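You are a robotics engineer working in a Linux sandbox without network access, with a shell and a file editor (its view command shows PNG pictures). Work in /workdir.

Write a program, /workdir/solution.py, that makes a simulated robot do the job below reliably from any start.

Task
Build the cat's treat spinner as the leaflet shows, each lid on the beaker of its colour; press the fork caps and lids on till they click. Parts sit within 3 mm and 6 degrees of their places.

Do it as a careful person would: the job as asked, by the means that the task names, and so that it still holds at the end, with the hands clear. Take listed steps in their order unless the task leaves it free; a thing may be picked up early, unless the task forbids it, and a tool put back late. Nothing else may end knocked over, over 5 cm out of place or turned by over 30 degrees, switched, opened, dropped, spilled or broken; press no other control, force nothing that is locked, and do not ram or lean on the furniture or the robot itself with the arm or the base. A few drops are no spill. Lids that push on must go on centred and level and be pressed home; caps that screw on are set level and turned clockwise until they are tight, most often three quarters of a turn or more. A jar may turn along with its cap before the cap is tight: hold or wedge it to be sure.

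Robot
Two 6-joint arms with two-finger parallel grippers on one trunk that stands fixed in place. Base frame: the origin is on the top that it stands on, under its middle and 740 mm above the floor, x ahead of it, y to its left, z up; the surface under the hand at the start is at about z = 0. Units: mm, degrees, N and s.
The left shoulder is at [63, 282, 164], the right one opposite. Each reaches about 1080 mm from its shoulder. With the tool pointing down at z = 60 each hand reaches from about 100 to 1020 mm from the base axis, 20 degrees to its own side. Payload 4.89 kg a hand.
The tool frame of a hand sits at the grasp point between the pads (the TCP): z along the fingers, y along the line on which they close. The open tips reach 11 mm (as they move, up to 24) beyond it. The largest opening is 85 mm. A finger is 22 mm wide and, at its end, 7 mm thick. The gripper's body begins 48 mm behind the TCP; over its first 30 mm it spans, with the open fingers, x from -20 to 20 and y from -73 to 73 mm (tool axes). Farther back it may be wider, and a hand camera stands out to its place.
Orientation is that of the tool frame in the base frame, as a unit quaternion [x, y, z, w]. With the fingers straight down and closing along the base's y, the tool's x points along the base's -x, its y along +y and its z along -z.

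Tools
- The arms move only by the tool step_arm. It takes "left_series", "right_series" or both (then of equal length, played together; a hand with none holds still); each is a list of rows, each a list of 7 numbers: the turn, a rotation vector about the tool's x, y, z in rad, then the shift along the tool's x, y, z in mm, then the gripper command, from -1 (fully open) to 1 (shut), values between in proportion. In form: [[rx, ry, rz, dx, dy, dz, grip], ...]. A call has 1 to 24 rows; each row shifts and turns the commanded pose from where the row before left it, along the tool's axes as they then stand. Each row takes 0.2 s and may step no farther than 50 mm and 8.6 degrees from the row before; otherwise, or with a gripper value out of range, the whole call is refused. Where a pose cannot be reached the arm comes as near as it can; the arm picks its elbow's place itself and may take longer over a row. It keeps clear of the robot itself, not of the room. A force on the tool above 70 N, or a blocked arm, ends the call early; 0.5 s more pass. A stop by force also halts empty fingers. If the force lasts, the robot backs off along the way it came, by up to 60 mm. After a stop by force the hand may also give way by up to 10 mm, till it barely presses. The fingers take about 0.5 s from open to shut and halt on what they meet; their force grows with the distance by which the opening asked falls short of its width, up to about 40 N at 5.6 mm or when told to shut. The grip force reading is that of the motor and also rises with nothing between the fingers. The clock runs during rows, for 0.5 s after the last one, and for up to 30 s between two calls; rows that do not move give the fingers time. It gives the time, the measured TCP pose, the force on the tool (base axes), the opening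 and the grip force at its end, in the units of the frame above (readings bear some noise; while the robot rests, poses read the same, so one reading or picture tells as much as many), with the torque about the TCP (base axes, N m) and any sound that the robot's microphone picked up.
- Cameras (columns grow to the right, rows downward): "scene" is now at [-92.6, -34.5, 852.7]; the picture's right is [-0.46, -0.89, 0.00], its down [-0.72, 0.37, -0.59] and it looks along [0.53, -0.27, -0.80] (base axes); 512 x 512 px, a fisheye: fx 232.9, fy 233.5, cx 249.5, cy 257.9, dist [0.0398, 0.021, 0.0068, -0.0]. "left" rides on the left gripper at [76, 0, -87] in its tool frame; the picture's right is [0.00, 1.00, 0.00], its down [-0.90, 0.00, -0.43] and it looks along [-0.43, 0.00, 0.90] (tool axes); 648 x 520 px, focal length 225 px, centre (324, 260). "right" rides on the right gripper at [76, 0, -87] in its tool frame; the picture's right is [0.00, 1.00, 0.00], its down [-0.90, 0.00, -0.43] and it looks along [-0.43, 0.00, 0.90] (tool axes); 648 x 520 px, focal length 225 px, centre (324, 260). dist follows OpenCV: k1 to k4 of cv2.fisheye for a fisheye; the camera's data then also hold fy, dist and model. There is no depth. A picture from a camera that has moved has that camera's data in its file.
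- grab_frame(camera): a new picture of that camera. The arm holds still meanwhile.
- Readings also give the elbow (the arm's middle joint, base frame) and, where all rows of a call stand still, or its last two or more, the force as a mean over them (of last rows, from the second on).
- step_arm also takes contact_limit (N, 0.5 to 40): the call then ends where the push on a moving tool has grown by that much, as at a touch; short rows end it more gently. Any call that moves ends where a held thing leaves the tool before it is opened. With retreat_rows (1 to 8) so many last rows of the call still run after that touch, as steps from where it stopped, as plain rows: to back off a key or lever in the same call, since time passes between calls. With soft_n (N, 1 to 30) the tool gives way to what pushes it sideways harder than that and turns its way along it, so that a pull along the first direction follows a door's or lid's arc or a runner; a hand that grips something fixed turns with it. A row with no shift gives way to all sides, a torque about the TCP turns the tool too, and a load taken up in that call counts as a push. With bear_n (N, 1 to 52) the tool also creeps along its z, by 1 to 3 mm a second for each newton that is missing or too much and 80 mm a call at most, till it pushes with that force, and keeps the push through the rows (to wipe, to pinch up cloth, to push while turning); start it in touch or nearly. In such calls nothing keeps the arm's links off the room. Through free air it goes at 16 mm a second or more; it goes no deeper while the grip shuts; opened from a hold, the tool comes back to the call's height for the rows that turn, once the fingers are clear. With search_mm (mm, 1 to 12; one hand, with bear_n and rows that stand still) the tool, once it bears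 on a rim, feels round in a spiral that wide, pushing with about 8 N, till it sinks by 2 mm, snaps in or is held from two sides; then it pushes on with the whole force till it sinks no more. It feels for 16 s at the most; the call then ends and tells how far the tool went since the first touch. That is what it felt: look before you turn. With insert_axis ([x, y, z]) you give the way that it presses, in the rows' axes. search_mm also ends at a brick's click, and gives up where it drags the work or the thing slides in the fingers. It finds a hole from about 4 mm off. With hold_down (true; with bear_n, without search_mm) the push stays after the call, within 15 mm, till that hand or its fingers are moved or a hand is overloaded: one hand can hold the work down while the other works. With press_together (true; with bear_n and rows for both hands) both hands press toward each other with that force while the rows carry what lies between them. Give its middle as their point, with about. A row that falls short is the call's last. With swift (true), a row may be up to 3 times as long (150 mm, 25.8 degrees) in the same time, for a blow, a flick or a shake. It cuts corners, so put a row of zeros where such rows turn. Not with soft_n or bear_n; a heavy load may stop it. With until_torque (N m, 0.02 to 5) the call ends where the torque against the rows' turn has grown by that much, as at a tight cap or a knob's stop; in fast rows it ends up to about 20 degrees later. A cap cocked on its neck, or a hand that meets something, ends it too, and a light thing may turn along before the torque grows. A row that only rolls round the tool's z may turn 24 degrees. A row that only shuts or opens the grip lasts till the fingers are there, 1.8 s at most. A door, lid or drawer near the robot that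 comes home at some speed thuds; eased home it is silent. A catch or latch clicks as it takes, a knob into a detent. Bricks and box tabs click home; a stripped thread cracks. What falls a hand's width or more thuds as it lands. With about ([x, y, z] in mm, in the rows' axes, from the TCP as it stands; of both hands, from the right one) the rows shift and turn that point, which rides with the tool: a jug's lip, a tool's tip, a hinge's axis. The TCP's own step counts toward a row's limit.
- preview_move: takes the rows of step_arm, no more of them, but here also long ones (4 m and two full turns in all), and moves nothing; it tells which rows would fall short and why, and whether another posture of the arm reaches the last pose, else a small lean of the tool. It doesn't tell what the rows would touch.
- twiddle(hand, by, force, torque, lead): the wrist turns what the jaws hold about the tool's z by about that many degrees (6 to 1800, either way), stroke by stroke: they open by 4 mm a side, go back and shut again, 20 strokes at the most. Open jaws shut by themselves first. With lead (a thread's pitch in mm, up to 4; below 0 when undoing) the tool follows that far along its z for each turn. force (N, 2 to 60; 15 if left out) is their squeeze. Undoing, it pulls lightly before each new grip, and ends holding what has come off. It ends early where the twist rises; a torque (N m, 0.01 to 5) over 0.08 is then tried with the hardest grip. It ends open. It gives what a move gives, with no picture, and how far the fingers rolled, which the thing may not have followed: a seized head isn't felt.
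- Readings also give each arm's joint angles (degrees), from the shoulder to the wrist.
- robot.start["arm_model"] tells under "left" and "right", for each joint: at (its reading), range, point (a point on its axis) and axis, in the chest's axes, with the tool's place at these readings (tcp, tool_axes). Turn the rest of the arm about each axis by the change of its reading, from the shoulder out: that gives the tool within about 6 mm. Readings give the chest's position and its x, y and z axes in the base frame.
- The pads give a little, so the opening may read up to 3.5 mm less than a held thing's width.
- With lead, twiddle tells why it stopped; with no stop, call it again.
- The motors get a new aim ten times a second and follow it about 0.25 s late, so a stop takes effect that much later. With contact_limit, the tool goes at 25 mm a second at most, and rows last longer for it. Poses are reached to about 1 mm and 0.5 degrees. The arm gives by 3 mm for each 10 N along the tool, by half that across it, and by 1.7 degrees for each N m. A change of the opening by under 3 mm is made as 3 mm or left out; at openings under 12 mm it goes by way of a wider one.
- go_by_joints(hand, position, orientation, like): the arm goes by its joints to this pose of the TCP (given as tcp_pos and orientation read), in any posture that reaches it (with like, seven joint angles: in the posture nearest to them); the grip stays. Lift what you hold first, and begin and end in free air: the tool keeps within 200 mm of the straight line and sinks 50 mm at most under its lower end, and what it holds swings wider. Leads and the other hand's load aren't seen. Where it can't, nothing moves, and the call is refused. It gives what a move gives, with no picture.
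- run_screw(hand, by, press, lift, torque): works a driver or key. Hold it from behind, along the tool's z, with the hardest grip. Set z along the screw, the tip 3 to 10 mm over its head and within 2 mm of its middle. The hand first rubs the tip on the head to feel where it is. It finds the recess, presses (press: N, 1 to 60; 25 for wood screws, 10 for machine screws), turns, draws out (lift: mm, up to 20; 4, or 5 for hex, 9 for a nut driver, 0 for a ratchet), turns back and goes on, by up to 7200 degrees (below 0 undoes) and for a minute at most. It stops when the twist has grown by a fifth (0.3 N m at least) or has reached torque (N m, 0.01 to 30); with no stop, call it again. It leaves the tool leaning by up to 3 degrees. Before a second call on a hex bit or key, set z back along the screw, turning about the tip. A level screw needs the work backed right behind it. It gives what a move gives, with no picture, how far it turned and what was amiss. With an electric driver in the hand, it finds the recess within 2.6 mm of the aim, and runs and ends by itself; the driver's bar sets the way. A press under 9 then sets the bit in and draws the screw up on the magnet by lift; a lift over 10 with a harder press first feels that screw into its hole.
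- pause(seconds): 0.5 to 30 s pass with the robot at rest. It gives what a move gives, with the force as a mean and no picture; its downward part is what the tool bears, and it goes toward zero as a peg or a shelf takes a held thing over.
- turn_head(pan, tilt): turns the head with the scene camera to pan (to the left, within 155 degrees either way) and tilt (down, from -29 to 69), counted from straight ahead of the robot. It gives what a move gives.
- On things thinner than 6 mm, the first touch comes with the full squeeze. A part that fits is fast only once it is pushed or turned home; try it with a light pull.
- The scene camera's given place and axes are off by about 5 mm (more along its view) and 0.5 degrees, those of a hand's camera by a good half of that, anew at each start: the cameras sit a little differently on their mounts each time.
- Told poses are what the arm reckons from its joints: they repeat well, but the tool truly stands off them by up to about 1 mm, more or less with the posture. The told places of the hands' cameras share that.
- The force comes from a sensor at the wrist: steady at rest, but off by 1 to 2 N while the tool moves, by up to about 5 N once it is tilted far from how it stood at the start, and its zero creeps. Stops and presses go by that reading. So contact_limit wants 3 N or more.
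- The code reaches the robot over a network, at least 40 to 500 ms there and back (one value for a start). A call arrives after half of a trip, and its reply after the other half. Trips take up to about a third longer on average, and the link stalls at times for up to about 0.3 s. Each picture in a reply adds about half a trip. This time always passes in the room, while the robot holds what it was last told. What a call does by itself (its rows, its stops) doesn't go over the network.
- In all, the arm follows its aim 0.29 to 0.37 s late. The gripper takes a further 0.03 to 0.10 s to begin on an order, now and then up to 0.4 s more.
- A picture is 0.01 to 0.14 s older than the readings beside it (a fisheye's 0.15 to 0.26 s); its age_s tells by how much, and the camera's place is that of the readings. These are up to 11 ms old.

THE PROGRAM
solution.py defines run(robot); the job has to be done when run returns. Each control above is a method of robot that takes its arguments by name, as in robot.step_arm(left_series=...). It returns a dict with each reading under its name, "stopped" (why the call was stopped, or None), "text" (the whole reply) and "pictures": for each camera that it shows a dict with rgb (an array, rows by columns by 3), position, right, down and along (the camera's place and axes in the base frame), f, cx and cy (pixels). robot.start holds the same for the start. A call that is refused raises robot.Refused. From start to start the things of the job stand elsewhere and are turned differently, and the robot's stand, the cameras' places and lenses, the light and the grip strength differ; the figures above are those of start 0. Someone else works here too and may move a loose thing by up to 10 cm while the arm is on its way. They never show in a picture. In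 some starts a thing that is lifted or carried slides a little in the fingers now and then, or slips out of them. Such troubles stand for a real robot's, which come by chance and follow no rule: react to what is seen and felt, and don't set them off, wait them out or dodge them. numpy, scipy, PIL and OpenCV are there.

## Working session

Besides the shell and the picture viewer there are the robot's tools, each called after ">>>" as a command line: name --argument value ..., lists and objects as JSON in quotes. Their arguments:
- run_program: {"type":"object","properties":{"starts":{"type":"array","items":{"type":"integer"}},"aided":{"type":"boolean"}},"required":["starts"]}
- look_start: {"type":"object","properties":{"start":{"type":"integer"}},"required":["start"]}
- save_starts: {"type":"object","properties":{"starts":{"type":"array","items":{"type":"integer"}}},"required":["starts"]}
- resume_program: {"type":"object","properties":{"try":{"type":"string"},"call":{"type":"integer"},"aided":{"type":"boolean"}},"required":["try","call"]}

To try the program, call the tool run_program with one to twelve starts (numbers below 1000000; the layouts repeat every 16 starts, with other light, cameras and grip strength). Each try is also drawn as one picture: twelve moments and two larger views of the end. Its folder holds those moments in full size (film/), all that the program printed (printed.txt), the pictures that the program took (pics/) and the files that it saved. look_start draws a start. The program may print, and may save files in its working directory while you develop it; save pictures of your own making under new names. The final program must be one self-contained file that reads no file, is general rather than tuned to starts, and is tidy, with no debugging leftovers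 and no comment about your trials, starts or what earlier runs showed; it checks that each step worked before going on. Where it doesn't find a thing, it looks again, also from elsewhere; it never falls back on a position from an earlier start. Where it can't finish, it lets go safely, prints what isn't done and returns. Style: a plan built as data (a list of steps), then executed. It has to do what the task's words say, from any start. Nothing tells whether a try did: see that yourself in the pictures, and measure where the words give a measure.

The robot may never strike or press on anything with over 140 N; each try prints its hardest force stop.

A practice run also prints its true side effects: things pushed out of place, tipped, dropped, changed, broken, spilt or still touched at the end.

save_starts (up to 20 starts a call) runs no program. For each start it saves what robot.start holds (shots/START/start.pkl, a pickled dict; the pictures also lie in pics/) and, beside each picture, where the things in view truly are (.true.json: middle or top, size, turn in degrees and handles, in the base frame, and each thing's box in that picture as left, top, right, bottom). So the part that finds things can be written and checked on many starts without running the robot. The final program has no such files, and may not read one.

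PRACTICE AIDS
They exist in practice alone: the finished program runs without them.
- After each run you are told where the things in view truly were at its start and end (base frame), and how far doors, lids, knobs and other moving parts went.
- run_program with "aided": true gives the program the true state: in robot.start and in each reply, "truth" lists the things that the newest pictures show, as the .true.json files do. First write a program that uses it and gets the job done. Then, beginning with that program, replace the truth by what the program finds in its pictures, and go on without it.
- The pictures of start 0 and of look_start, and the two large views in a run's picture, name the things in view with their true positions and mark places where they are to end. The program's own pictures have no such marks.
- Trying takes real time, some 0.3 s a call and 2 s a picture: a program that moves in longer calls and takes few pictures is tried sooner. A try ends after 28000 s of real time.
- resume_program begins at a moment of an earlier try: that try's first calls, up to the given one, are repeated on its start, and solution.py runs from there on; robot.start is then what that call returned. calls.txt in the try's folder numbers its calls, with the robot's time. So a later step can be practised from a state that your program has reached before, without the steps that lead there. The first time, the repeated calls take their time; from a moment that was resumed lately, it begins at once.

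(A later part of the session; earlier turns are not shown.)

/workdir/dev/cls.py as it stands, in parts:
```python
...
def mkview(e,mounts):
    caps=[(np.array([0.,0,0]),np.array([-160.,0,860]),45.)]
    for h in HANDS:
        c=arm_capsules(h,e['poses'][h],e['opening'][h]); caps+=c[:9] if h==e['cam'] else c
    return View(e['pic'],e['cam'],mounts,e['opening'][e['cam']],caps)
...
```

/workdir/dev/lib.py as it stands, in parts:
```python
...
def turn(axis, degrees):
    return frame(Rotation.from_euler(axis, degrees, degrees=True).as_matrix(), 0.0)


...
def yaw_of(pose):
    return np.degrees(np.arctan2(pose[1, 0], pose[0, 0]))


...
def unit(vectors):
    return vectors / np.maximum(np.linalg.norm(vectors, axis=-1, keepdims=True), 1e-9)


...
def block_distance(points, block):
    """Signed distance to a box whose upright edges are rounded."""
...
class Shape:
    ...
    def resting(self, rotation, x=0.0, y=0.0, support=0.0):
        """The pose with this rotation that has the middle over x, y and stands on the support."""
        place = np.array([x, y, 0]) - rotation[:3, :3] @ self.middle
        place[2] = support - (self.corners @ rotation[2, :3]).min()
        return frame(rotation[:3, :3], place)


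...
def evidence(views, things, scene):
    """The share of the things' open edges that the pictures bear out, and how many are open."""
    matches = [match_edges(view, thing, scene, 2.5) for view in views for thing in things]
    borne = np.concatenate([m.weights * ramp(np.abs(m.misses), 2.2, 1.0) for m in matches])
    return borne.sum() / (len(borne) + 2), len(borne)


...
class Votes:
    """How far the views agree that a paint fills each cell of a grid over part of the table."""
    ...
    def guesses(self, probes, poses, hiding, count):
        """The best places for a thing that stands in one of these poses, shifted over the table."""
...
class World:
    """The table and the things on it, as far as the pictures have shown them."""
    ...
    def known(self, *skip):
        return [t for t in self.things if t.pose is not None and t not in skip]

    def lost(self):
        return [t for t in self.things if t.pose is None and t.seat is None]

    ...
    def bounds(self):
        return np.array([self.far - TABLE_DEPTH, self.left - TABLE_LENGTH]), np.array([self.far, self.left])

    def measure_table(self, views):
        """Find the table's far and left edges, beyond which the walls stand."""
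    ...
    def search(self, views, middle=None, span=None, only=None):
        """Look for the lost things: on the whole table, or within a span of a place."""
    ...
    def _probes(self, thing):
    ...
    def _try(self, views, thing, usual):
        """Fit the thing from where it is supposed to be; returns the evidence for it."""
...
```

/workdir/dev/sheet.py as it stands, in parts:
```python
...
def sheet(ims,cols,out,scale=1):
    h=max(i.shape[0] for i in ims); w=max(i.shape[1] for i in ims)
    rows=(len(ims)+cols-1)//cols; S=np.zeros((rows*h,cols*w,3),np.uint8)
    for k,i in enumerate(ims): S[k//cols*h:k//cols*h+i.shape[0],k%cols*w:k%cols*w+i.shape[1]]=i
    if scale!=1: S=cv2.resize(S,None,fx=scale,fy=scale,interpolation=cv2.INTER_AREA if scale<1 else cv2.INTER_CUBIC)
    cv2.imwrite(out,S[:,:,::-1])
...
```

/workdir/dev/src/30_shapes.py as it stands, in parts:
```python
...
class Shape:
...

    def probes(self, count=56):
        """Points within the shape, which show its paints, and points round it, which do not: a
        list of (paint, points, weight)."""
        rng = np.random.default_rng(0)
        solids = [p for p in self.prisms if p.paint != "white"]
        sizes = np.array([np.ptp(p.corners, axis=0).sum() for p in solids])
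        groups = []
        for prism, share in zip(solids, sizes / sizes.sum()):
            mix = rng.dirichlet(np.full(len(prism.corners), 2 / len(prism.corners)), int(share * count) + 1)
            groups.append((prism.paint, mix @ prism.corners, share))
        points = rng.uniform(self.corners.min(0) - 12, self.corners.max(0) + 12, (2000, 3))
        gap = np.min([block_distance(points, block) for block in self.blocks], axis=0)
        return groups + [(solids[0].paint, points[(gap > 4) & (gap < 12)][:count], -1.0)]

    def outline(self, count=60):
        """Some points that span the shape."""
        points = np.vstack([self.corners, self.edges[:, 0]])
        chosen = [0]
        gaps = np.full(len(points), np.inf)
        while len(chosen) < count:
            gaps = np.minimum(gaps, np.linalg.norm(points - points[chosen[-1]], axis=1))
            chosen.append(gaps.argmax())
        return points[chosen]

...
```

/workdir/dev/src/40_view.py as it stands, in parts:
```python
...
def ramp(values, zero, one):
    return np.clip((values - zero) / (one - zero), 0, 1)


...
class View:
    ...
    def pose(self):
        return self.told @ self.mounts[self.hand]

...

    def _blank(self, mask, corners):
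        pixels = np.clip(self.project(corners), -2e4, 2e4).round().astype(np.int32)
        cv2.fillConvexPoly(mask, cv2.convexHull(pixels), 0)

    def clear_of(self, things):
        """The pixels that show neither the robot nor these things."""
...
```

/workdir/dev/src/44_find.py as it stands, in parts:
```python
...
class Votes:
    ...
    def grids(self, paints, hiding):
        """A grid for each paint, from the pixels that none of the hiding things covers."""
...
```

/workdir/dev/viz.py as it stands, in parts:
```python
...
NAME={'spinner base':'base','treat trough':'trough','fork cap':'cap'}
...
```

```bash
cd /workdir; cat dev/src/42_fit.py dev/src/44_find.py
```

```text
# ---------------------------------------------------------------- fitting shapes to pictures

Match = namedtuple("Match", "points slopes misses weights")
Body = namedtuple("Body", "things pivot slack")
ON_TABLE, ANYHOW = np.array([20, 20, 0, 0, 0, 20.0]), np.array([20, 20, 20, 20, 20, 20.0])
MOUNT_SLACK = np.array([4, 4, 4, 0.5, 0.5, 0.5])
SEARCH_STEP, EDGE_SPAN = 0.5, 3


def open_edges(view, thing, scene):
    """The places where the thing's paints should be seen to end: points, paints, pixels, and the
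    direction in the picture from outside the paint to inside."""
    edges, eye = thing.shape.edges, view.pose[:3, 3]
    facing = dot(edges[:, 2:4], apply(inverse(thing.pose), eye) - edges[:, :1]) > 0
    border = facing[:, 0] != facing[:, 1]
    edges, paints = edges[border], thing.shape.edge_paints[border]
    inward = np.where(facing[border, :1], edges[:, 4], edges[:, 5]) @ thing.pose[:3, :3].T
    points = apply(thing.pose, edges[:, 0])
    across = unit(np.cross(edges[:, 1] @ thing.pose[:3, :3].T, points - eye))
    across *= np.sign(dot(across, inward))[:, None]
    pixels = view.project(points)
    tangents = view.project(points + 0.1 * edges[:, 1] @ thing.pose[:3, :3].T) - pixels
    normals = unit(tangents[:, ::-1] * (-1, 1))
    normals *= np.sign(dot(normals, view.project(points + 0.1 * across) - pixels))[:, None]
    if not len(points):
        return points, paints, pixels, normals
    seen = view.sees(pixels + 2 * normals) & view.sees(pixels - 2 * normals)
    gap = 1.5 * np.linalg.norm(points - eye, axis=1, keepdims=True) / view.focal
    for other in scene:
        seen[seen] = ~spoils(other, thing, eye, points[seen], (gap * across)[seen], paints[seen])
    return points[seen], paints[seen], pixels[seen], normals[seen]


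def spoils(other, thing, eye, points, inward, paints):
    """Which of a thing's edge points the other thing hides, or backs with a like paint."""
    spoilt = np.zeros(len(points), bool)
    near = np.linalg.norm(np.cross(unit(points - eye), other.middle - eye), axis=1) < other.shape.radius + 4
    if not near.any() or other is thing and other.kind == "base":
        return spoilt
    local, paints = inverse(other.pose), paints[near, None]
    start = apply(local, eye)
    outer, inner = (other.shape.hits(start, apply(local, points[near] + side * inward[near]) - start)
                    for side in (-1, 0 if other is thing else 1))
    solid = other.shape.paints[None]
    alike = ((solid == paints) | (paints == "bare") | (paints == "bright")
             | (paints == "light") & (solid == "bare")) & (solid != "bright") & (solid != "white")
    nearest = inner if other is thing else np.minimum(outer, inner)
    hidden = nearest < 1 - 2 / np.linalg.norm(points[near] - eye, axis=1, keepdims=True)
    spoilt[near] = (hidden | alike & np.isfinite(outer)).any(1)
    return spoilt


def match_edges(view, thing, scene, reach):
    """For each open edge point, the edge that the picture shows within so many pixels of it."""
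    points, paints, pixels, normals = open_edges(view, thing, scene)
    if not len(points):
        return Match(points, points, np.zeros(0), np.zeros(0))
    count = int(reach / SEARCH_STEP) + 1
    offsets = SEARCH_STEP * np.arange(-count - EDGE_SPAN, count + EDGE_SPAN + 1)
    lines = pixels[:, None] + offsets[:, None] * normals[:, None]
    paint = np.zeros(lines.shape[:2], np.float32)
    for name in set(paints):
        paint[paints == name] = sample(view.paint[name], lines[paints == name])
    rise = np.clip(paint[:, 2 * EDGE_SPAN:] - paint[:, :-2 * EDGE_SPAN], 0, 1)
    colours = sample(view.tones, lines)[:, EDGE_SPAN - 1:1 - EDGE_SPAN]
    change = np.linalg.norm(colours[:, 2:] - colours[:, :-2], axis=2)
    offsets = offsets[EDGE_SPAN:-EDGE_SPAN]
    peaks = (change[:, 1:-1] >= change[:, :-2]) & (change[:, 1:-1] >= change[:, 2:])
    merit = peaks * (rise * np.sqrt(change) / (1 + 0.5 * (offsets / reach) ** 2))[:, 1:-1]
    rows, best = np.arange(len(points)), merit.argmax(1) + 1
    before, peak, after = (change[rows, best + k] for k in (-1, 0, 1))
    fraction = np.clip(0.5 * (before - after) / np.minimum(before - 2 * peak + after, -1e-6), -1, 1)
    weights = (merit.max(1) > 0) * ramp(rise[rows, best], 0.12, 0.5)
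    local = apply(inverse(view.pose), points)
    slopes = np.c_[normals, -dot(normals, local[:, :2]) / local[:, 2]] * view.focal / local[:, 2:]
    return Match(points, slopes @ view.pose[:3, :3].T, offsets[best] + SEARCH_STEP * fraction, weights)


def leverage(match, pivot):
    """How many pixels each matched point moves for a twist about the pivot."""
    turning = np.radians(np.cross(match.points - pivot[:3, 3], match.slopes))
    return np.c_[match.slopes @ pivot[:3, :3], turning @ pivot[:3, :3]]


def loose(thing, slack=ON_TABLE):
    return Body([thing], shift(*thing.middle), slack)


def fit(views, bodies, scene, reaches=(6, 4, 2.5, 2), calibrate=False):
    """Move each body, within its slack, till its edges lie on those of the pictures. With
    calibrate, the cameras' mounts are corrected too. Returns how far each unknown is in doubt."""
    hands = sorted({view.hand for view in views}) if calibrate else []
    slack = np.concatenate([body.slack for body in bodies] + [MOUNT_SLACK] * len(hands))
    moved, stiffness = np.zeros(len(slack)), np.diag(1 / np.maximum(slack, 1e-4) ** 2)
    for reach in reaches:
        tables, misses, weights = [], [], []
        for view, (b, body) in itertools.product(views, enumerate(bodies)):
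            for thing in body.things:
                match = match_edges(view, thing, scene, reach)
                table = np.zeros((len(match.points), len(slack) // 6, 6))
                table[:, b] = leverage(match, body.pivot)
                if calibrate:
                    table[:, len(bodies) + hands.index(view.hand)] = -leverage(match, view.pose)
                tables.append(table.reshape(-1, len(slack)))
                misses.append(match.misses)
                weights.append(match.weights)
        table, misses, weights = np.vstack(tables), np.concatenate(misses), np.concatenate(weights)
        change = np.zeros(len(slack))
        for scale in np.geomspace(reach / 2, reach / 5, 5):
            trusted = table.T * weights / (1 + ((misses - table @ change) / scale) ** 2)
            normal = trusted @ table + stiffness
            change = np.linalg.solve(normal, trusted @ misses - stiffness @ moved)
        moved += change
        steps = [twist(step) for step in change.reshape(-1, 6)]
        for body, step in zip(bodies, steps):
            for thing in body.things:
                thing.pose = body.pivot @ step @ inverse(body.pivot) @ thing.pose
        for hand, step in zip(hands, steps[len(bodies):]):
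            views[0].mounts[hand] = views[0].mounts[hand] @ step
    return np.sqrt(np.diag(np.linalg.inv(normal))).reshape(-1, 6)


def evidence(views, things, scene):
    """The share of the things' open edges that the pictures bear out, and how many are open."""
    matches = [match_edges(view, thing, scene, 2.5) for view in views for thing in things]
    borne = np.concatenate([m.weights * ramp(np.abs(m.misses), 2.2, 1.0) for m in matches])
    return borne.sum() / (len(borne) + 2), len(borne)
# ---------------------------------------------------------------- searching the pictures

CELL, LAYER, LAYERS = 4.0, 8.0, 17
Guess = namedtuple("Guess", "score pose")


class Votes:
    """How far the views agree that a paint fills each cell of a grid over part of the table."""

    def __init__(self, views, low, high):
        self.views, self.low = views, np.array(low[:2])
        axes = [np.arange(low[k], high[k], CELL) for k in (0, 1)] + [3 + LAYER * np.arange(LAYERS)]
        cells = np.stack(np.meshgrid(*axes, indexing="ij"), -1).transpose(2, 0, 1, 3)
        self.size = cells.shape[:3]
        self.pixels = [view.project(cells.reshape(-1, self.size[2], 3)).astype(np.float32)
                       for view in views]

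    def grids(self, paints, hiding):
        """A grid for each paint, from the pixels that none of the hiding things covers."""
        sums = {paint: np.zeros(self.pixels[0].shape[:2], np.float32) for paint in paints}
        counts = 0.4
        for view, pixels in zip(self.views, self.pixels):
            clear = view.clear_of(hiding).astype(np.float32)
            counts = counts + cv2.remap(clear, pixels, None, cv2.INTER_NEAREST)
            for paint in paints:
                sums[paint] += cv2.remap(view.paint[paint] * clear, pixels, None, cv2.INTER_LINEAR)
        return {paint: (total / counts).reshape(self.size) for paint, total in sums.items()}

    def guesses(self, probes, poses, hiding, count):
        """The best places for a thing that stands in one of these poses, shifted over the table."""
        pad = int(max(np.abs(apply(np.array(poses), p)[..., :2]).max() for _, p, _ in probes) / CELL) + 2
        grids = {paint: np.pad(grid, ((0, 0), (pad, pad), (pad, pad)))
                 for paint, grid in self.grids({paint for paint, _, _ in probes}, hiding).items()}
        _, rows, columns = self.size
        best, which = np.zeros((rows, columns), np.float32), np.zeros((rows, columns), int)
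        for index, pose in enumerate(poses):
            score = np.zeros_like(best)
            for paint, points, weight in probes:
                cells = np.round((apply(pose, points) - (0, 0, 3)) / (CELL, CELL, LAYER)).astype(int)
                cells = cells[(cells[:, 2] >= 0) & (cells[:, 2] < LAYERS)] + (pad, pad, 0)
                total = np.zeros_like(best)
                for i, j, k in cells:
                    total += grids[paint][k, i:i + rows, j:j + columns]
                score += total * np.float32(weight / max(len(cells), 1))
            which[score > best] = index
            best = np.maximum(best, score)
        peaks = np.argwhere((best == cv2.dilate(best, np.ones((9, 9)))) & (best > 0.12))
        peaks = sorted(map(tuple, peaks), key=lambda peak: -best[peak])[:count]
        return [Guess(best[peak], shift(*(self.low + CELL * np.array(peak))) @ poses[which[peak]])
                for peak in peaks]
```

```bash
cd /workdir; cat dev/src/46_world.py dev/src/50_rig.py; cat dev/t_world.py dev/cls.py dev/build.py
```

```text
# ---------------------------------------------------------------- what stands where

TABLE_LENGTH, TABLE_DEPTH, LEFT_WALL_GAP = 1400.0, 850.0, 170.0
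SURE, LIKELY, GONE = 0.62, 0.45, 0.3
NEARLY_FLAT = np.array([20, 20, 1.0, 0.15, 0.15, 20])


def tilt_of(pose):
    return angle_between(pose[:3, 2], UP)


def levelled(pose):
    return flat(pose[0, 3], pose[1, 3], yaw_of(pose))


class World:
    """The table and the things on it, as far as the pictures have shown them."""

    def __init__(self):
        self.things = make_things()
        self.base = self.things[0]
        self.mounts = {hand: np.eye(4) for hand in HANDS}
        self.far = self.left = None

    def known(self, *skip):
        return [t for t in self.things if t.pose is not None and t not in skip]

    def lost(self):
        return [t for t in self.things if t.pose is None and t.seat is None]

    def built_in(self):
        return [t for t in self.things if t.seat is not None]

    def group(self, thing):
        """The thing with all that moves with it."""
        return [thing] + (self.built_in() if thing is self.base else [])

    def put(self, thing, pose):
        thing.pose = pose
        for part in self.group(thing)[1:]:
            part.pose = None if pose is None else pose @ part.seat

    def blocks(self, *skip):
        walls = [Block(shift(x=self.far + 100), np.array([100, 3000, 3000]), 0.0),
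                 Block(shift(y=self.left + LEFT_WALL_GAP + 100), np.array([3000, 100, 3000]), 0.0)]
        return walls + [block for thing in self.known(*skip) for block in thing.blocks()]

    def bounds(self):
        return np.array([self.far - TABLE_DEPTH, self.left - TABLE_LENGTH]), np.array([self.far, self.left])

    def measure_table(self, views):
        """Find the table's far and left edges, beyond which the walls stand."""
        along, across = np.arange(450.0, 1100, 4), np.arange(0.0, 1, 0.01)
        strips = [np.dstack(np.broadcast_arrays(along[:, None], 1000 * across - 550, 0)),
                  np.dstack(np.broadcast_arrays(450 * across + 130, along[:, None], 0))]
        edges = []
        for points in strips:
            pixels = [view.project(points) for view in views]
            seen = [view.sees(p) for view, p in zip(views, pixels)]
            wood = sum(s * (1 - sample(v.paint["bare"], p)) for v, p, s in zip(views, pixels, seen))
            share = np.percentile(wood / np.maximum(sum(seen), 1), 75, axis=1)
            edges.append(along[np.cumsum(share - 0.5).argmax()])
        self.far, self.left = edges

    def search(self, views, middle=None, span=None, only=None):
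        """Look for the lost things: on the whole table, or within a span of a place."""
        low, high = self.bounds()
        if middle is not None:
            low, high = np.maximum(low, middle[:2] - span), np.minimum(high, middle[:2] + span)
        if (high - low).min() < 4 * CELL:
            return
        votes = Votes(views, low, high)
        for needed in (SURE, LIKELY):
            for name in dict.fromkeys(t.name for t in self.lost() if only is None or t in only):
                lost = [t for t in self.lost() if t.name == name]
                for pose in self._candidates(votes, lost[0], len(lost)):
                    if lost and self._confirm(views, lost[0], pose, needed):
                        lost.pop(0)

    def _probes(self, thing):
        if thing is not self.base:
            return thing.shape.probes()
        parts = self.built_in()
        probes = [(paint, apply(part.seat, points), weight / len(parts))
                  for part in parts for paint, points, weight in part.shape.probes(24)]
        if not any(part.kind == "upright" for part in parts):
            for spots, weight in (([(3, 8), (-3, 8), (3, -8), (-3, -8)], 1.0),
                                  ([(20, 0), (-20, 0), (0, 26), (0, -26)], -1.0)):
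                points = [(x + dx, SOCKETS_Y + dy, BASE_TOP) for x in SOCKETS_X for dx, dy in spots]
                probes.append(("hole", np.array(points), weight))
        return probes

    def _candidates(self, votes, thing, count):
        """Fitted poses that the thing may have, the best first."""
        shape, probes, found = thing.shape, self._probes(thing), []
        supports = [0.0] if len(shape.rests) == 1 or self.base.pose is None else [0.0, BASE_TOP - 3]
        for support, rest in itertools.product(supports, shape.rests):
            usual = not support and rest is shape.rests[0]
            poses = [shape.resting(turn("z", yaw) @ rest, support=support)
                     for yaw in np.arange(0, 360, shape.yaw_step)]
            for guess in votes.guesses(probes, poses, self.known(self.base), count + 2 + usual):
                ends = [np.eye(4)] if usual else [np.eye(4), turn("x", 180)]
                for end in ends:
                    self.put(thing, guess.pose @ shift(*shape.middle) @ end @ shift(*-shape.middle))
                    merit = self._try(votes.views, thing, usual)
                    found.append((merit + 0.1 * usual, thing.pose))
            self.put(thing, None)
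            if sum(merit > 0.78 for merit, _ in found) >= count and usual:
                break
        return [pose for _, pose in sorted(found, key=lambda entry: -entry[0])]

    def _try(self, views, thing, usual):
        """Fit the thing from where it is supposed to be; returns the evidence for it."""
        group, scene, mounts = self.group(thing), self.known(), dict(self.mounts)
        fit(views, [Body(group, shift(*thing.middle), ON_TABLE)], scene, (8, 5, 3),
            calibrate=thing is self.base)
        if not usual and evidence(views, group, scene)[0] > 0.2:
            self.fit_freely(views, thing)
        merit = evidence(views, group, scene)[0]
        self.mounts.update(mounts)
        return merit

    def fit_freely(self, views, thing):
        """Fit a thing that may lie or lean anyhow; lay it flat where it is nearly so."""
        fit(views, [loose(thing, ANYHOW)], self.known(), (7, 5, 3, 2))
        up = thing.pose[2, :3]
        axis = np.eye(3)[np.abs(up).argmax()] * np.sign(up[np.abs(up).argmax()])
        if thing.kind in ("beaker", "lid") and abs(up[2]) < 0.7:
            axis = unit(up * (1, 1, 0))
        lean = np.cross(thing.pose[:3, :3] @ axis, UP)
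        laid = thing.shape.resting(twist(np.r_[0, 0, 0, np.degrees(lean)]) @ thing.pose, *thing.middle[:2])
        if angle_between(up, axis) < 4 and abs((laid - thing.pose)[2, 3]) < 4:
            thing.pose = laid
            fit(views, [loose(thing)], self.known(), (3, 2))

    def _confirm(self, views, thing, pose, needed):
        self.put(thing, pose)
        free = all(block_distance(thing.middle, b) > 2 for other in self.known(*self.group(thing))
                   for b in other.blocks()) or thing is self.base
        if free and thing is self.base:
            fit(views, [Body(self.group(thing), shift(*thing.middle), ON_TABLE)], self.known(),
                calibrate=not self.built_in())
        merit, count = evidence(views, self.group(thing), self.known())
        if not (free and merit > needed and count > 20):
            self.put(thing, None)
        return thing.pose is not None

    def calibrate(self, views):
        """Fit the cameras' mounts and all loose things together."""
        things = [t for t in self.known() if t.kind != "leaflet" and t.seat is None]
        fit(views, [loose(t) for t in things], self.known(), (4, 3, 2, 2), calibrate=True)

    def track(self, view, thing):
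        """Fit a thing anew to one picture. False, leaving it as it was, if it is not there."""
        before, group = thing.pose, self.group(thing)
        slack = ON_TABLE
        if thing is self.base:
            self.put(thing, levelled(before))
            slack = NEARLY_FLAT
        fit([view], [Body(group, shift(*thing.middle), slack)], self.known(), (9, 5, 3, 2))
        merit, count = evidence([view], group, self.known())
        there = merit > (LIKELY if thing is self.base else 0.4) and count > 12
        if not there:
            self.put(thing, before)
        return there

    def notice_moves(self, view, *skip):
        """Where the picture shows that a loose thing has left its place, look for it near by."""
        for thing in self.known(*skip, *self.built_in()):
            merit, count = evidence([view], self.group(thing), self.known())
            near = np.linalg.norm(thing.middle - view.pose[:3, 3]) < 420
            if merit > GONE or count < 30 or not near or self.track(view, thing):
                continue
            before, middle = thing.pose, thing.middle
            self.put(thing, None)
            self.search([view], middle, 130, only=[thing])
            if thing.pose is None:
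                self.put(thing, before)
# ---------------------------------------------------------------- moving the arms

ROW_MM, ROW_DEGREES, CALL_ROWS = 48.0, 8.3, 24


class Rig:
    """The robot, with what was last asked of each arm and what it last read."""

    def __init__(self, robot):
        self.robot, self.reply = robot, robot.start
        self.asked = {hand: self.pose(hand) for hand in HANDS}
        self.opening = {hand: FULL_OPENING for hand in HANDS}

    def pose(self, hand):
        rotation = Rotation.from_quat(self.reply[hand + "_orientation"]).as_matrix()
        return frame(rotation, self.reply[hand + "_tcp_pos"])

    def width(self, hand):
        return self.reply[hand + "_grip_width"]

    def rows(self, hand, poses):
        grip = float(np.clip(1 - 2 * self.opening[hand] / FULL_OPENING, -1, 1))
        steps = [untwist(inverse(a) @ b) for a, b in zip([self.asked[hand]] + poses, poses)]
        return [np.radians(s[3:]).tolist() + s[:3].tolist() + [grip] for s in steps]

    def step(self, hand, poses, **options):
        """One call of step_arm; True if it ran to its end."""
        self.reply = self.robot.step_arm(**{hand + "_series": self.rows(hand, poses)}, **options)
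        whole = not (self.reply["stopped"] or "out of reach" in self.reply["text"])
        free = whole and "bear_n" not in options
        self.asked[hand] = blend(poses[-1], self.pose(hand), 0.2) if free else self.pose(hand)
        return whole

    def follow(self, hand, way, pace=ROW_MM, **options):
        """Move through these poses in rows of at most pace mm; True if the hand got there."""
        poses = self._paced([self.asked[hand]] + list(way), pace)
        return all(self.step(hand, poses[i:i + CALL_ROWS], **options)
                   for i in range(0, len(poses), CALL_ROWS))

    @staticmethod
    def _paced(way, pace):
        steps = np.array([untwist(inverse(a) @ b) for a, b in zip(way, way[1:])])
        cost = np.maximum(np.linalg.norm(steps[:, :3], axis=1) / pace,
                          np.linalg.norm(steps[:, 3:], axis=1) / ROW_DEGREES) + 1e-6
        marks = np.linspace(0, cost.sum(), int(np.ceil(cost.sum())) + 1)[1:-1]
        places = np.interp(marks, np.r_[0, np.cumsum(cost)], np.arange(len(way)))
        return [blend(way[int(p)], way[int(p) + 1], p % 1) for p in places] + [way[-1]]

    def reachable(self, hand, way):
        """Whether the robot itself finds this way within its reach."""
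        way = list(way)
        way = way[::-1][::int(np.ceil(len(way) / CALL_ROWS))][::-1]
        reply = self.robot.preview_move(**{hand + "_series": self.rows(hand, way)})
        return "fall short" not in reply["text"]

    def grip(self, hand, opening):
        self.opening[hand] = float(np.clip(opening, 0, FULL_OPENING))
        self.step(hand, [self.asked[hand]])
        return self.width(hand)

    def picture(self, camera):
        return self.robot.grab_frame(camera=camera)["pictures"][camera]
from viz import *
def err(t,truth):
    if t.pose is None: return 'LOST'
    C=[x for x in truth if NAME.get(x['name'],x['name'])==t.name]
    if not C: return '(?)'
    m=t.middle; c=min(C,key=lambda x:np.linalg.norm(m-x['centre']))
    per=360 if t.kind in('base','leaflet') else 180
    return '%.1f/%d'%(np.linalg.norm(m-c['centre']),0 if t.kind=='lid' else round((yaw_of(t.pose)-c['yaw']+per/2)%per-per/2))+('' if tilt_of(t.pose)<1 and c['tilt']<1 else '/T%d:%d'%(tilt_of(t.pose),c['tilt']))
if __name__=='__main__':
  for s in map(int,sys.argv[1:]):
    log,truth=pickle.load(open(f'runs/009_start{s}/log.pkl','rb'))
    W=World(); V=[mkview(e,W.mounts) for e in log if e['cam']!='scene']; V=V[:7]+V[-8:-1]
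    t0=time.time(); W.measure_table(V); W.search(V); W.calibrate(V)
    print(s,W.far,W.left,'%.0fs'%(time.time()-t0),' '.join('%s:%s(%.2f)'%(t.name[0]+t.kind[:2],err(t,truth),evidence(V,[t],W.known())[0] if t.pose is not None else 0) for t in W.things),flush=True)
import sys; sys.path.insert(0,'dev')
import pickle,time
from lib import *
from sheet import sheet
def mkview(e,mounts):
    caps=[(np.array([0.,0,0]),np.array([-160.,0,860]),45.)]
    for h in HANDS:
        c=arm_capsules(h,e['poses'][h],e['opening'][h]); caps+=c[:9] if h==e['cam'] else c
    return View(e['pic'],e['cam'],mounts,e['opening'][e['cam']],caps)
PAL=dict(red=(255,0,0),yellow=(255,230,0),blue=(0,60,255),teal=(0,200,170),light=(255,255,255),dark=(130,0,160),hole=(255,130,0))
def show(v):
    im=sum(v.paint[k][...,None]*np.array(c) for k,c in PAL.items())
    im=np.where(v.clear[...,None]>0,im,im*.3+v.rgb*.5)
    return np.clip(im,0,255).astype(np.uint8)
if __name__=='__main__':
    ims=[]; mounts={h:np.eye(4) for h in HANDS}
    for s,i in ((0,1),(3,0),(7,4),(7,6),(13,0),(13,6),(15,0),(8,5),(4,6)):
        log,truth=pickle.load(open(f'runs/009_start{s}/log.pkl','rb'))
        S=[e for e in log if e['name']=='survey']; t=time.time(); v=mkview(S[i],mounts); print(time.time()-t)
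        ims.append(show(v)[:430])
    L=pickle.load(open('runs/012_start0/log.pkl','rb'))
    ims+=[show(mkview(L[i],mounts))[:430] for i in (4,17,39)]
    sheet(ims,3,'view/s.png',.85)
import sys,glob
parts=[open(f).read().rstrip('\n') for f in sorted(glob.glob('/workdir/dev/src/*.py'))]
open('/workdir/dev/lib.py','w').write('\n\n\n'.join(parts)+'\n')
parts+=[open(f).read().rstrip('\n') for f in sys.argv[1:]]
open('/workdir/solution.py','w').write('\n\n\n'.join(parts)+'\n')
```

```bash
cd /workdir; cat dev/viz.py dev/sheet.py; cat > dev/t_dbg.py <<'E'
from viz import *
import cProfile,pstats
s=int(sys.argv[1])
log,truth=pickle.load(open(f'runs/009_start{s}/log.pkl','rb'))
W=World(); V=[mkview(e,W.mounts) for e in log if e['cam']!='scene']; print(len(V),[ (e['name'],e['cam']) for e in log]); V=V[:7]+V[-8:-1]
for x in truth: print(x['name'],np.round(x['centre']),x['yaw'],x['tilt'])
sheet([v.rgb[:430] for v in V],4,'view/s.png',.7)
E
python3 dev/t_dbg.py 0
```

```text
import sys; sys.path.insert(0,'dev')
import pickle,time
from lib import *
from sheet import sheet
from cls import mkview,show
np.set_printoptions(suppress=True,precision=2,linewidth=200)
def overlay(v,things,scene,k=2,box=None,reach=2.5):
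    im=cv2.resize(np.clip((v.rgb/255.)**.8*255,0,255).astype(np.uint8),None,fx=k,fy=k,interpolation=cv2.INTER_CUBIC)
    for t in things:
        m=match_edges(v,t,scene,reach)
        for p,mi,w in zip(v.project(m.points),m.misses,m.weights):
            c=(0,255,0) if w>.4 and abs(mi)<.7 else (0,200,255) if w>.4 and abs(mi)<1.5 else (255,0,255)
            q=(p+.5)*k-.5; cv2.circle(im,(int(q[0]*8),int(q[1]*8)),8,c,-1,cv2.LINE_AA,3)
    return im if box is None else im[box[1]*k:box[3]*k,box[0]*k:box[2]*k]
def around(v,t,scene,r=60,size=400):
    u=v.project(t.middle[None])[0]; x=int(np.clip(u[0]-r,0,648-2*r)); y=int(np.clip(u[1]-r,0,520-2*r))
    return cv2.resize(overlay(v,[t],scene,4,(x,y,x+2*r,y+2*r)),(size,size),interpolation=cv2.INTER_AREA)
NAME={'spinner base':'base','treat trough':'trough','fork cap':'cap'}
def from_truth(truth):
    things=make_things()
    for t in truth:
        n=NAME.get(t['name'],t['name'])
        if t['tilt']>3: continue
        c=[x for x in things if x.name==n and x.pose is None]
        if c: c[0].pose=flat(*t['centre'][:2],t['yaw'],t['foot_top_z'][0])
    return [t for t in things if t.pose is not None]
import sys,pickle,cv2,numpy as np
def sheet(ims,cols,out,scale=1):
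    h=max(i.shape[0] for i in ims); w=max(i.shape[1] for i in ims)
    rows=(len(ims)+cols-1)//cols; S=np.zeros((rows*h,cols*w,3),np.uint8)
    for k,i in enumerate(ims): S[k//cols*h:k//cols*h+i.shape[0],k%cols*w:k%cols*w+i.shape[1]]=i
    if scale!=1: S=cv2.resize(S,None,fx=scale,fy=scale,interpolation=cv2.INTER_AREA if scale<1 else cv2.INTER_CUBIC)
    cv2.imwrite(out,S[:,:,::-1])
if __name__=='__main__':
    log,truth=pickle.load(open(sys.argv[1]+'/log.pkl','rb'))
    sheet([e['pic']['rgb'][:400] for e in log if e['name']=='survey'],2,'view/s.png')
16 [('park', 'scene'), ('survey', 'left'), ('survey', 'left'), ('survey', 'left'), ('survey', 'left'), ('cal', 'left'), ('cal', 'left'), ('cal', 'left'), ('cal', 'left'), ('survey', 'right'), ('survey', 'right'), ('survey', 'right'), ('survey', 'right'), ('mid', 'scene'), ('cal', 'right'), ('cal', 'right'), ('cal', 'right'), ('cal', 'right')]
spinner base [291. -66.  14.] -89.0 0
treat trough [119. 198.  11.] -25.0 0
upright [418.  67.  57.] 41.0 0
upright [138.  38.  57.] 168.0 0
upright [288. 281.  57.] -159.0 0
upright [412. 353.  57.] -90.0 0
red beaker [ 479. -146.   40.] -104.0 0
yellow beaker [ 410. -460.   40.] -51.0 0
blue beaker [ 345. -327.   40.] -115.0 0
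fork cap [448. 203.   9.] -128.0 0
fork cap [354. 194.   9.] 160.0 0
fork cap [645. 190.   9.] -85.0 0
fork cap [313. 334.   9.] 164.0 0
red lid [ 440. -269.    8.] 72.0 0
leaflet [ 644. -100.  133.] -90.0 0
blue lid [ 219. -389.    8.] -44.0 0
yellow lid [ 149. -287.    8.] 90.0 0
```

View /workdir/view/s.png

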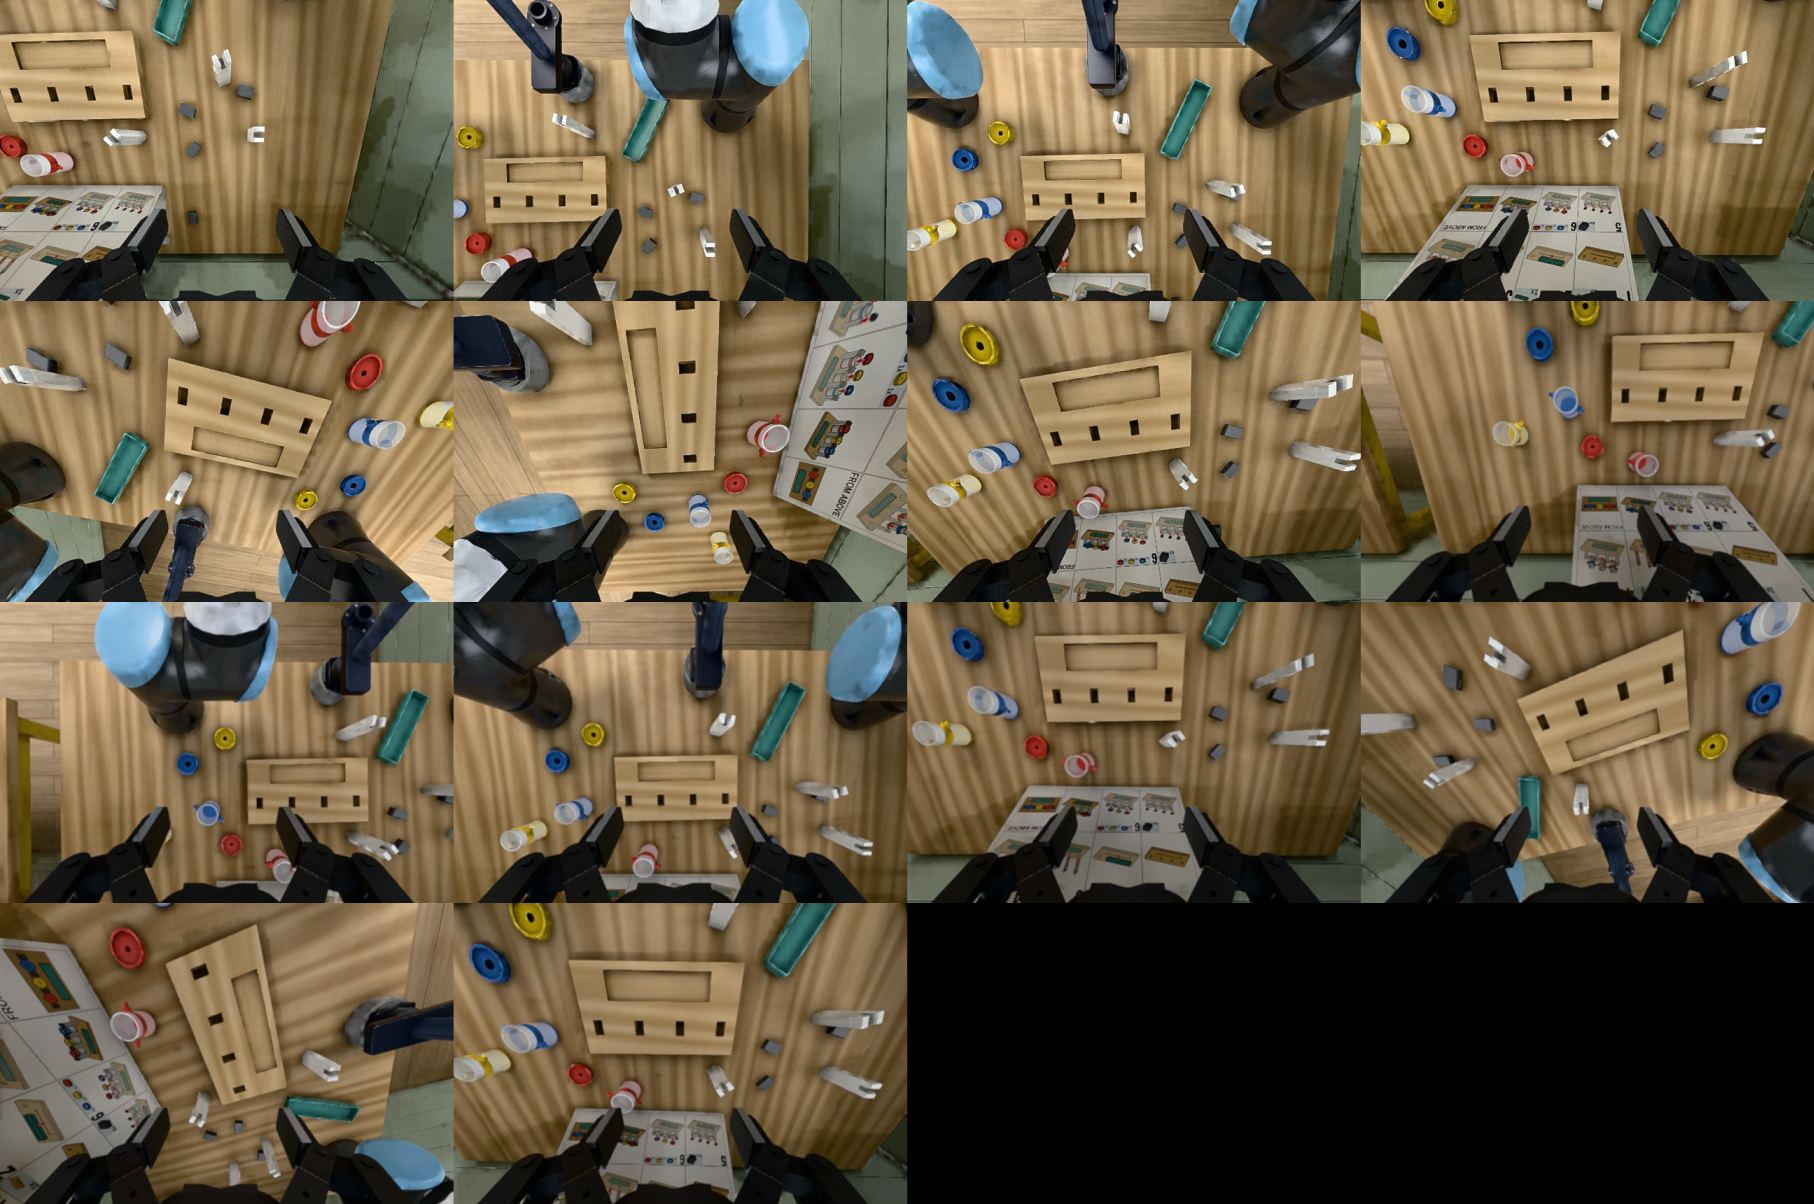

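```bash
cd /workdir; cat > dev/t_dbg.py <<'E'
from viz import *
import cProfile,pstats
s=int(sys.argv[1])
log,truth=pickle.load(open(f'runs/009_start{s}/log.pkl','rb'))
W=World(); V=[mkview(e,W.mounts) for e in log if e['cam']!='scene']; V=V[:7]+V[-8:-1]
W.measure_table(V); t=time.time(); votes=Votes(V,*W.bounds()); print('votes',time.time()-t)
W.search(V,only=[W.base]); print(W.base.middle,yaw_of(W.base.pose),time.time()-t)
for name in sys.argv[2:]:
    th=[t for t in W.lost() if t.name==name][0]
    print(name,[(np.round(x['centre']),x['yaw']) for x in truth if NAME.get(x['name'],x['name'])==name])
    sh=th.shape; t=time.time()
    G=votes.guesses(W._probes(th),[sh.resting(turn('z',y)) for y in np.arange(0,360,sh.yaw_step)],W.known(W.base),7); print('guess',time.time()-t)
    for g in G:
        th.pose=g.pose; a=(th.middle,yaw_of(th.pose)); t=time.time(); m=W._try(V,th,True)
        print('  %.2f'%g.score,a[0],round(a[1]),'->',th.middle,round(yaw_of(th.pose)),evidence(V,[th],W.known()),'%.2fs'%(time.time()-t))
    th.pose=None
    W.search(V,only=[t for t in W.lost() if t.name==name])
E
python3 dev/t_dbg.py 0 leaflet "red lid" "red beaker" "yellow lid" "yellow beaker" upright
```

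```text
votes 1.5227210521697998
[291.22 -66.16  13.5 ] -88.71099392339008 3.800543785095215
leaflet [(array([ 644., -100.,  133.]), -90.0)]
guess 0.4825305938720703
  0.45 [ 660.   -230.    133.23] 78 -> [ 644.2  -250.86  133.23] 90 (np.float64(0.14304829617282952), 479) 0.09s
  0.45 [ 616.   -206.    133.23] 90 -> [ 622.3  -198.63  133.23] 91 (np.float64(0.017038005472851014), 569) 0.09s
  0.45 [768.   -66.   133.23] -126 -> [763.21 -70.82 133.23] -121 (np.float64(0.04268891677875531), 350) 0.08s
  0.45 [728.   -50.   133.23] -114 -> [724.03 -48.01 133.23] -120 (np.float64(0.04093581882311744), 408) 0.09s
  0.45 [ 660.   -102.    133.23] -147 -> [674.38 -98.9  133.23] -145 (np.float64(0.09659877768213453), 525) 0.14s
  0.44 [772.   -30.   133.23] -126 -> [773.84 -33.64 133.23] -126 (np.float64(0.039719225014717426), 362) 0.09s
  0.44 [ 740.   -106.    133.23] -117 -> [ 743.58 -106.08  133.23] -113 (np.float64(0.08115065234616689), 351) 0.08s
red lid [(array([ 440., -269.,    8.]), 72.0)]
guess 0.27327394485473633
  0.66 [ 440. -278.    8.] -90 -> [ 439.85 -268.77    8.  ] -88 (np.float64(0.905233208575701), 468) 0.09s
  0.18 [ 480. -154.    8.] 120 -> [ 475.96 -155.5     8.  ] 103 (np.float64(0.07246854108040461), 488) 0.10s
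red beaker [(array([ 479., -146.,   40.]), -104.0)]
guess 0.49272680282592773
  0.21 [352. 190.  40.] 160 -> [352.64 200.88  40.  ] 126 (np.float64(0.10665636887503419), 1801) 0.33s
  0.18 [136.  42.  40.] 30 -> [128.87  48.15  40.  ] 26 (np.float64(0.12042508574285865), 1310) 0.33s
  0.18 [420. 358.  40.] -10 -> [419.49 366.88  40.  ] 11 (np.float64(0.16511504666529447), 1430) 0.23s
  0.17 [424.  74.  40.] -30 -> [427.52  79.58  40.  ] -17 (np.float64(0.15196597605817547), 1662) 0.34s
  0.17 [ 144. -738.   40.] -10 -> [ 146.1  -741.77   40.  ] -27 (np.float64(0.08895216088968207), 237) 0.09s
  0.16 [440. 194.  40.] 160 -> [441.52 192.08  40.  ] 152 (np.float64(0.0613548187434282), 1676) 0.30s
  0.15 [296. 278.  40.] -10 -> [300.9  284.98  40.  ] -10 (np.float64(0.13903366198993622), 1718) 0.28s
yellow lid [(array([ 149., -287.,    8.]), 90.0)]
guess 0.16654157638549805
  0.60 [ 144. -294.    8.] -150 -> [ 148.95 -287.03    8.  ] -152 (np.float64(0.8420160203866798), 410) 0.07s
  0.33 [ 136. -750.    8.] -120 -> [ 138.51 -774.05    8.  ] -116 (np.float64(0.3427463124894309), 80) 0.04s
  0.33 [ 412. -494.    8.] -150 -> [ 407.63 -479.95    8.  ] -150 (np.float64(0.10243599480345007), 366) 0.06s
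  0.30 [ 640. -750.    8.] -120 -> [ 651.74 -772.81    8.  ] -111 (np.float64(0.37471572691908495), 77) 0.04s
  0.14 [ 192. -750.    8.] -120 -> [ 192.37 -755.1     8.  ] -121 (np.float64(0.0594059405940594), 99) 0.05s
yellow beaker [(array([ 410., -460.,   40.]), -51.0)]
guess 0.392932653427124
  0.41 [ 144. -734.   40.] 70 -> [ 145.   -739.18   40.  ] 95 (np.float64(0.13939038611220914), 217) 0.08s
  0.29 [ 628. -730.   40.] 80 -> [ 625.5  -722.08   40.  ] 82 (np.float64(0.17300329612655307), 217) 0.08s
  0.27 [ 400. -438.   40.] 170 -> [ 405.14 -441.63   40.  ] 162 (np.float64(0.14211493224783997), 1268) 0.20s
  0.24 [ 148. -698.   40.] 110 -> [ 154.82 -703.12   40.  ] 108 (np.float64(0.11608512600600633), 263) 0.08s
  0.21 [352. 190.  40.] 160 -> [352.64 200.88  40.  ] 126 (np.float64(0.10665636887503419), 1801) 0.28s
  0.18 [136.  42.  40.] 30 -> [128.87  48.15  40.  ] 26 (np.float64(0.12042508574285865), 1310) 0.27s
  0.18 [420. 358.  40.] -10 -> [419.49 366.88  40.  ] 11 (np.float64(0.16511504666529447), 1430) 0.23s
upright [(array([418.,  67.,  57.]), 41.0), (array([138.,  38.,  57.]), 168.0), (array([288., 281.,  57.]), -159.0), (array([412., 353.,  57.]), -90.0)]
guess 0.3519916534423828
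  0.56 [292.  278.   56.5] -156 -> [288.34 281.    56.5 ] -159 (np.float64(0.8228543101734707), 923) 0.17s
  0.54 [412.   62.   56.5] 48 -> [418.25  67.19  56.5 ] 41 (np.float64(0.7926048266570768), 987) 0.20s
  0.52 [-68.  290.   56.5] 24 -> [-77.33 297.03  56.5 ] 2 (np.float64(0.286343464793237), 212) 0.10s
  0.52 [ 740.  -750.    56.5] -144 -> [ 758.94 -759.08   56.5 ] -153 (np.float64(0.1384484450135267), 97) 0.06s
  0.52 [148.   34.   56.5] 180 -> [138.45  38.12  56.5 ] 168 (np.float64(0.8304915527114004), 733) 0.16s
  0.50 [404.  346.   56.5] 0 -> [407.1  347.71  56.5 ] 3 (np.float64(0.3494345778233258), 722) 0.13s
  0.47 [-60.  630.   56.5] 84 -> [-42.28 634.1   56.5 ] 91 (np.float64(0.062233357605609024), 64) 0.05s
```

```bash
cd /workdir; python3 - <<'E'
import re
p='dev/src/30_shapes.py'; s=open(p).read()
a=s.index('    def probes(self'); b=s.index('    def outline(self')
s=s[:a]+'''    def probes(self):
        """Points just within the shape, which show its paints, and points just outside it, which
        do not: a list of (paint, points, weight)."""
        groups, depth = [], 2.0 + self.radius / 60
        paints = sorted(set(self.paints) - {"white"})
        for paint in paints:
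            edges = self.edges[self.edge_paints == paint]
            out = unit(edges[:, 2] + edges[:, 3])
            around = edges[:, 0] + 2.2 * depth * out
            gap = np.min([block_distance(around, block) for block in self.blocks], axis=0)
            groups += [(paint, edges[:, 0] - depth * out, 1 / len(paints)),
                       (paint, around[gap > depth], -1 / len(paints))]
        return groups

'''+s[b:]
open(p,'w').write(s)
p='dev/src/40_view.py'; s=open(p).read()
s=s.replace('''    def _blank(self, mask''','''    def keep_to_table(self, low, high):
        """Disregard the pixels that look past the table."""
        pixels = np.dstack(np.meshgrid(*map(np.arange, self.clear.shape[::-1])))
        rays = np.dstack([(pixels - self.centre) / self.focal, np.ones(self.clear.shape)]) @ self.pose[:3, :3].T
        spots = self.pose[:2, 3] - rays[..., :2] * self.pose[2, 3] / np.minimum(rays[..., 2:], -1e-3)
        self.clear[~((spots > low + 8) & (spots < high - 8)).all(2)] = 0

    def _blank(self, mask''')
open(p,'w').write(s)
p='dev/src/44_find.py'; s=open(p).read()
a=s.index('    def grids(self')
s=s[:a]+'''    def grids(self, paints, hiding):
        """A grid for each paint, from the pixels that none of the hiding things covers."""
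        sums = {paint: np.zeros(self.pixels[0].shape[:2], np.float32) for paint in paints}
        counts = 0.0
        for view, pixels in zip(self.views, self.pixels):
            clear = view.clear_of(hiding).astype(np.float32)
            counts = counts + cv2.remap(clear, pixels, None, cv2.INTER_NEAREST)
            for paint in paints:
                sums[paint] += cv2.remap(view.paint[paint] * clear, pixels, None, cv2.INTER_LINEAR)
        trust = np.minimum(counts / min(len(self.views), 3), 1)
        return {paint: (trust * ramp(total / np.maximum(counts, 1), *AGREEMENT)).reshape(self.size)
                for paint, total in sums.items()}

    def guesses(self, grids, probes, poses):
        """The best places for a thing that stands in one of these poses, shifted over the table."""
        _, rows, columns = self.size
        filled = np.max([grid.max(0) for grid in grids.values()], axis=0) > 0.4
        spots = np.argwhere(cv2.dilate(filled.view(np.uint8), np.ones((3, 3))))
        scores = np.zeros((len(poses), len(spots)), np.float32)
        ...
'''
E
python3 - <<'E'
import json,glob
for s in range(16):
    f=sorted(glob.glob(f'/workdir/shots/{s}/pics/*.true.json'))
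    seen={}
    for g in f:
        d=json.load(open(g)); d=d if isinstance(d,list) else d.get('things',d)
        for t in d:
            if t['name'] in('leaflet','spinner base'): seen[t['name']]=([round(v) for v in t['centre'][:2]],t['yaw'])
    print(s,seen)
E
```

```text
0 {'spinner base': ([291, -66], -89.0), 'leaflet': ([644, -100], -90.0)}
1 {'spinner base': ([302, -45], -92.0)}
2 {'spinner base': ([334, -48], -94.0), 'leaflet': ([647, -32], -88.0)}
3 {'spinner base': ([310, -45], -178.0)}
4 {'spinner base': ([332, 33], 91.0), 'leaflet': ([637, 155], -85.0)}
5 {'spinner base': ([301, 41], -89.0), 'leaflet': ([624, -27], -89.0)}
6 {'spinner base': ([253, -45], -91.0), 'leaflet': ([646, -32], -90.0)}
7 {'spinner base': ([230, -121], 84.0)}
8 {'spinner base': ([298, -182], -27.0), 'leaflet': ([647, -235], -94.0)}
9 {'spinner base': ([275, -136], 170.0), 'leaflet': ([636, -29], -88.0)}
10 {'spinner base': ([285, -114], -2.0), 'leaflet': ([661, -37], -91.0)}
11 {'spinner base': ([299, 64], -90.0), 'leaflet': ([638, 111], -86.0)}
12 {'spinner base': ([311, -27], -89.0)}
13 {'spinner base': ([240, 32], 146.0)}
14 {'spinner base': ([262, 70], -89.0)}
15 {'spinner base': ([65, -155], 178.0)}
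```

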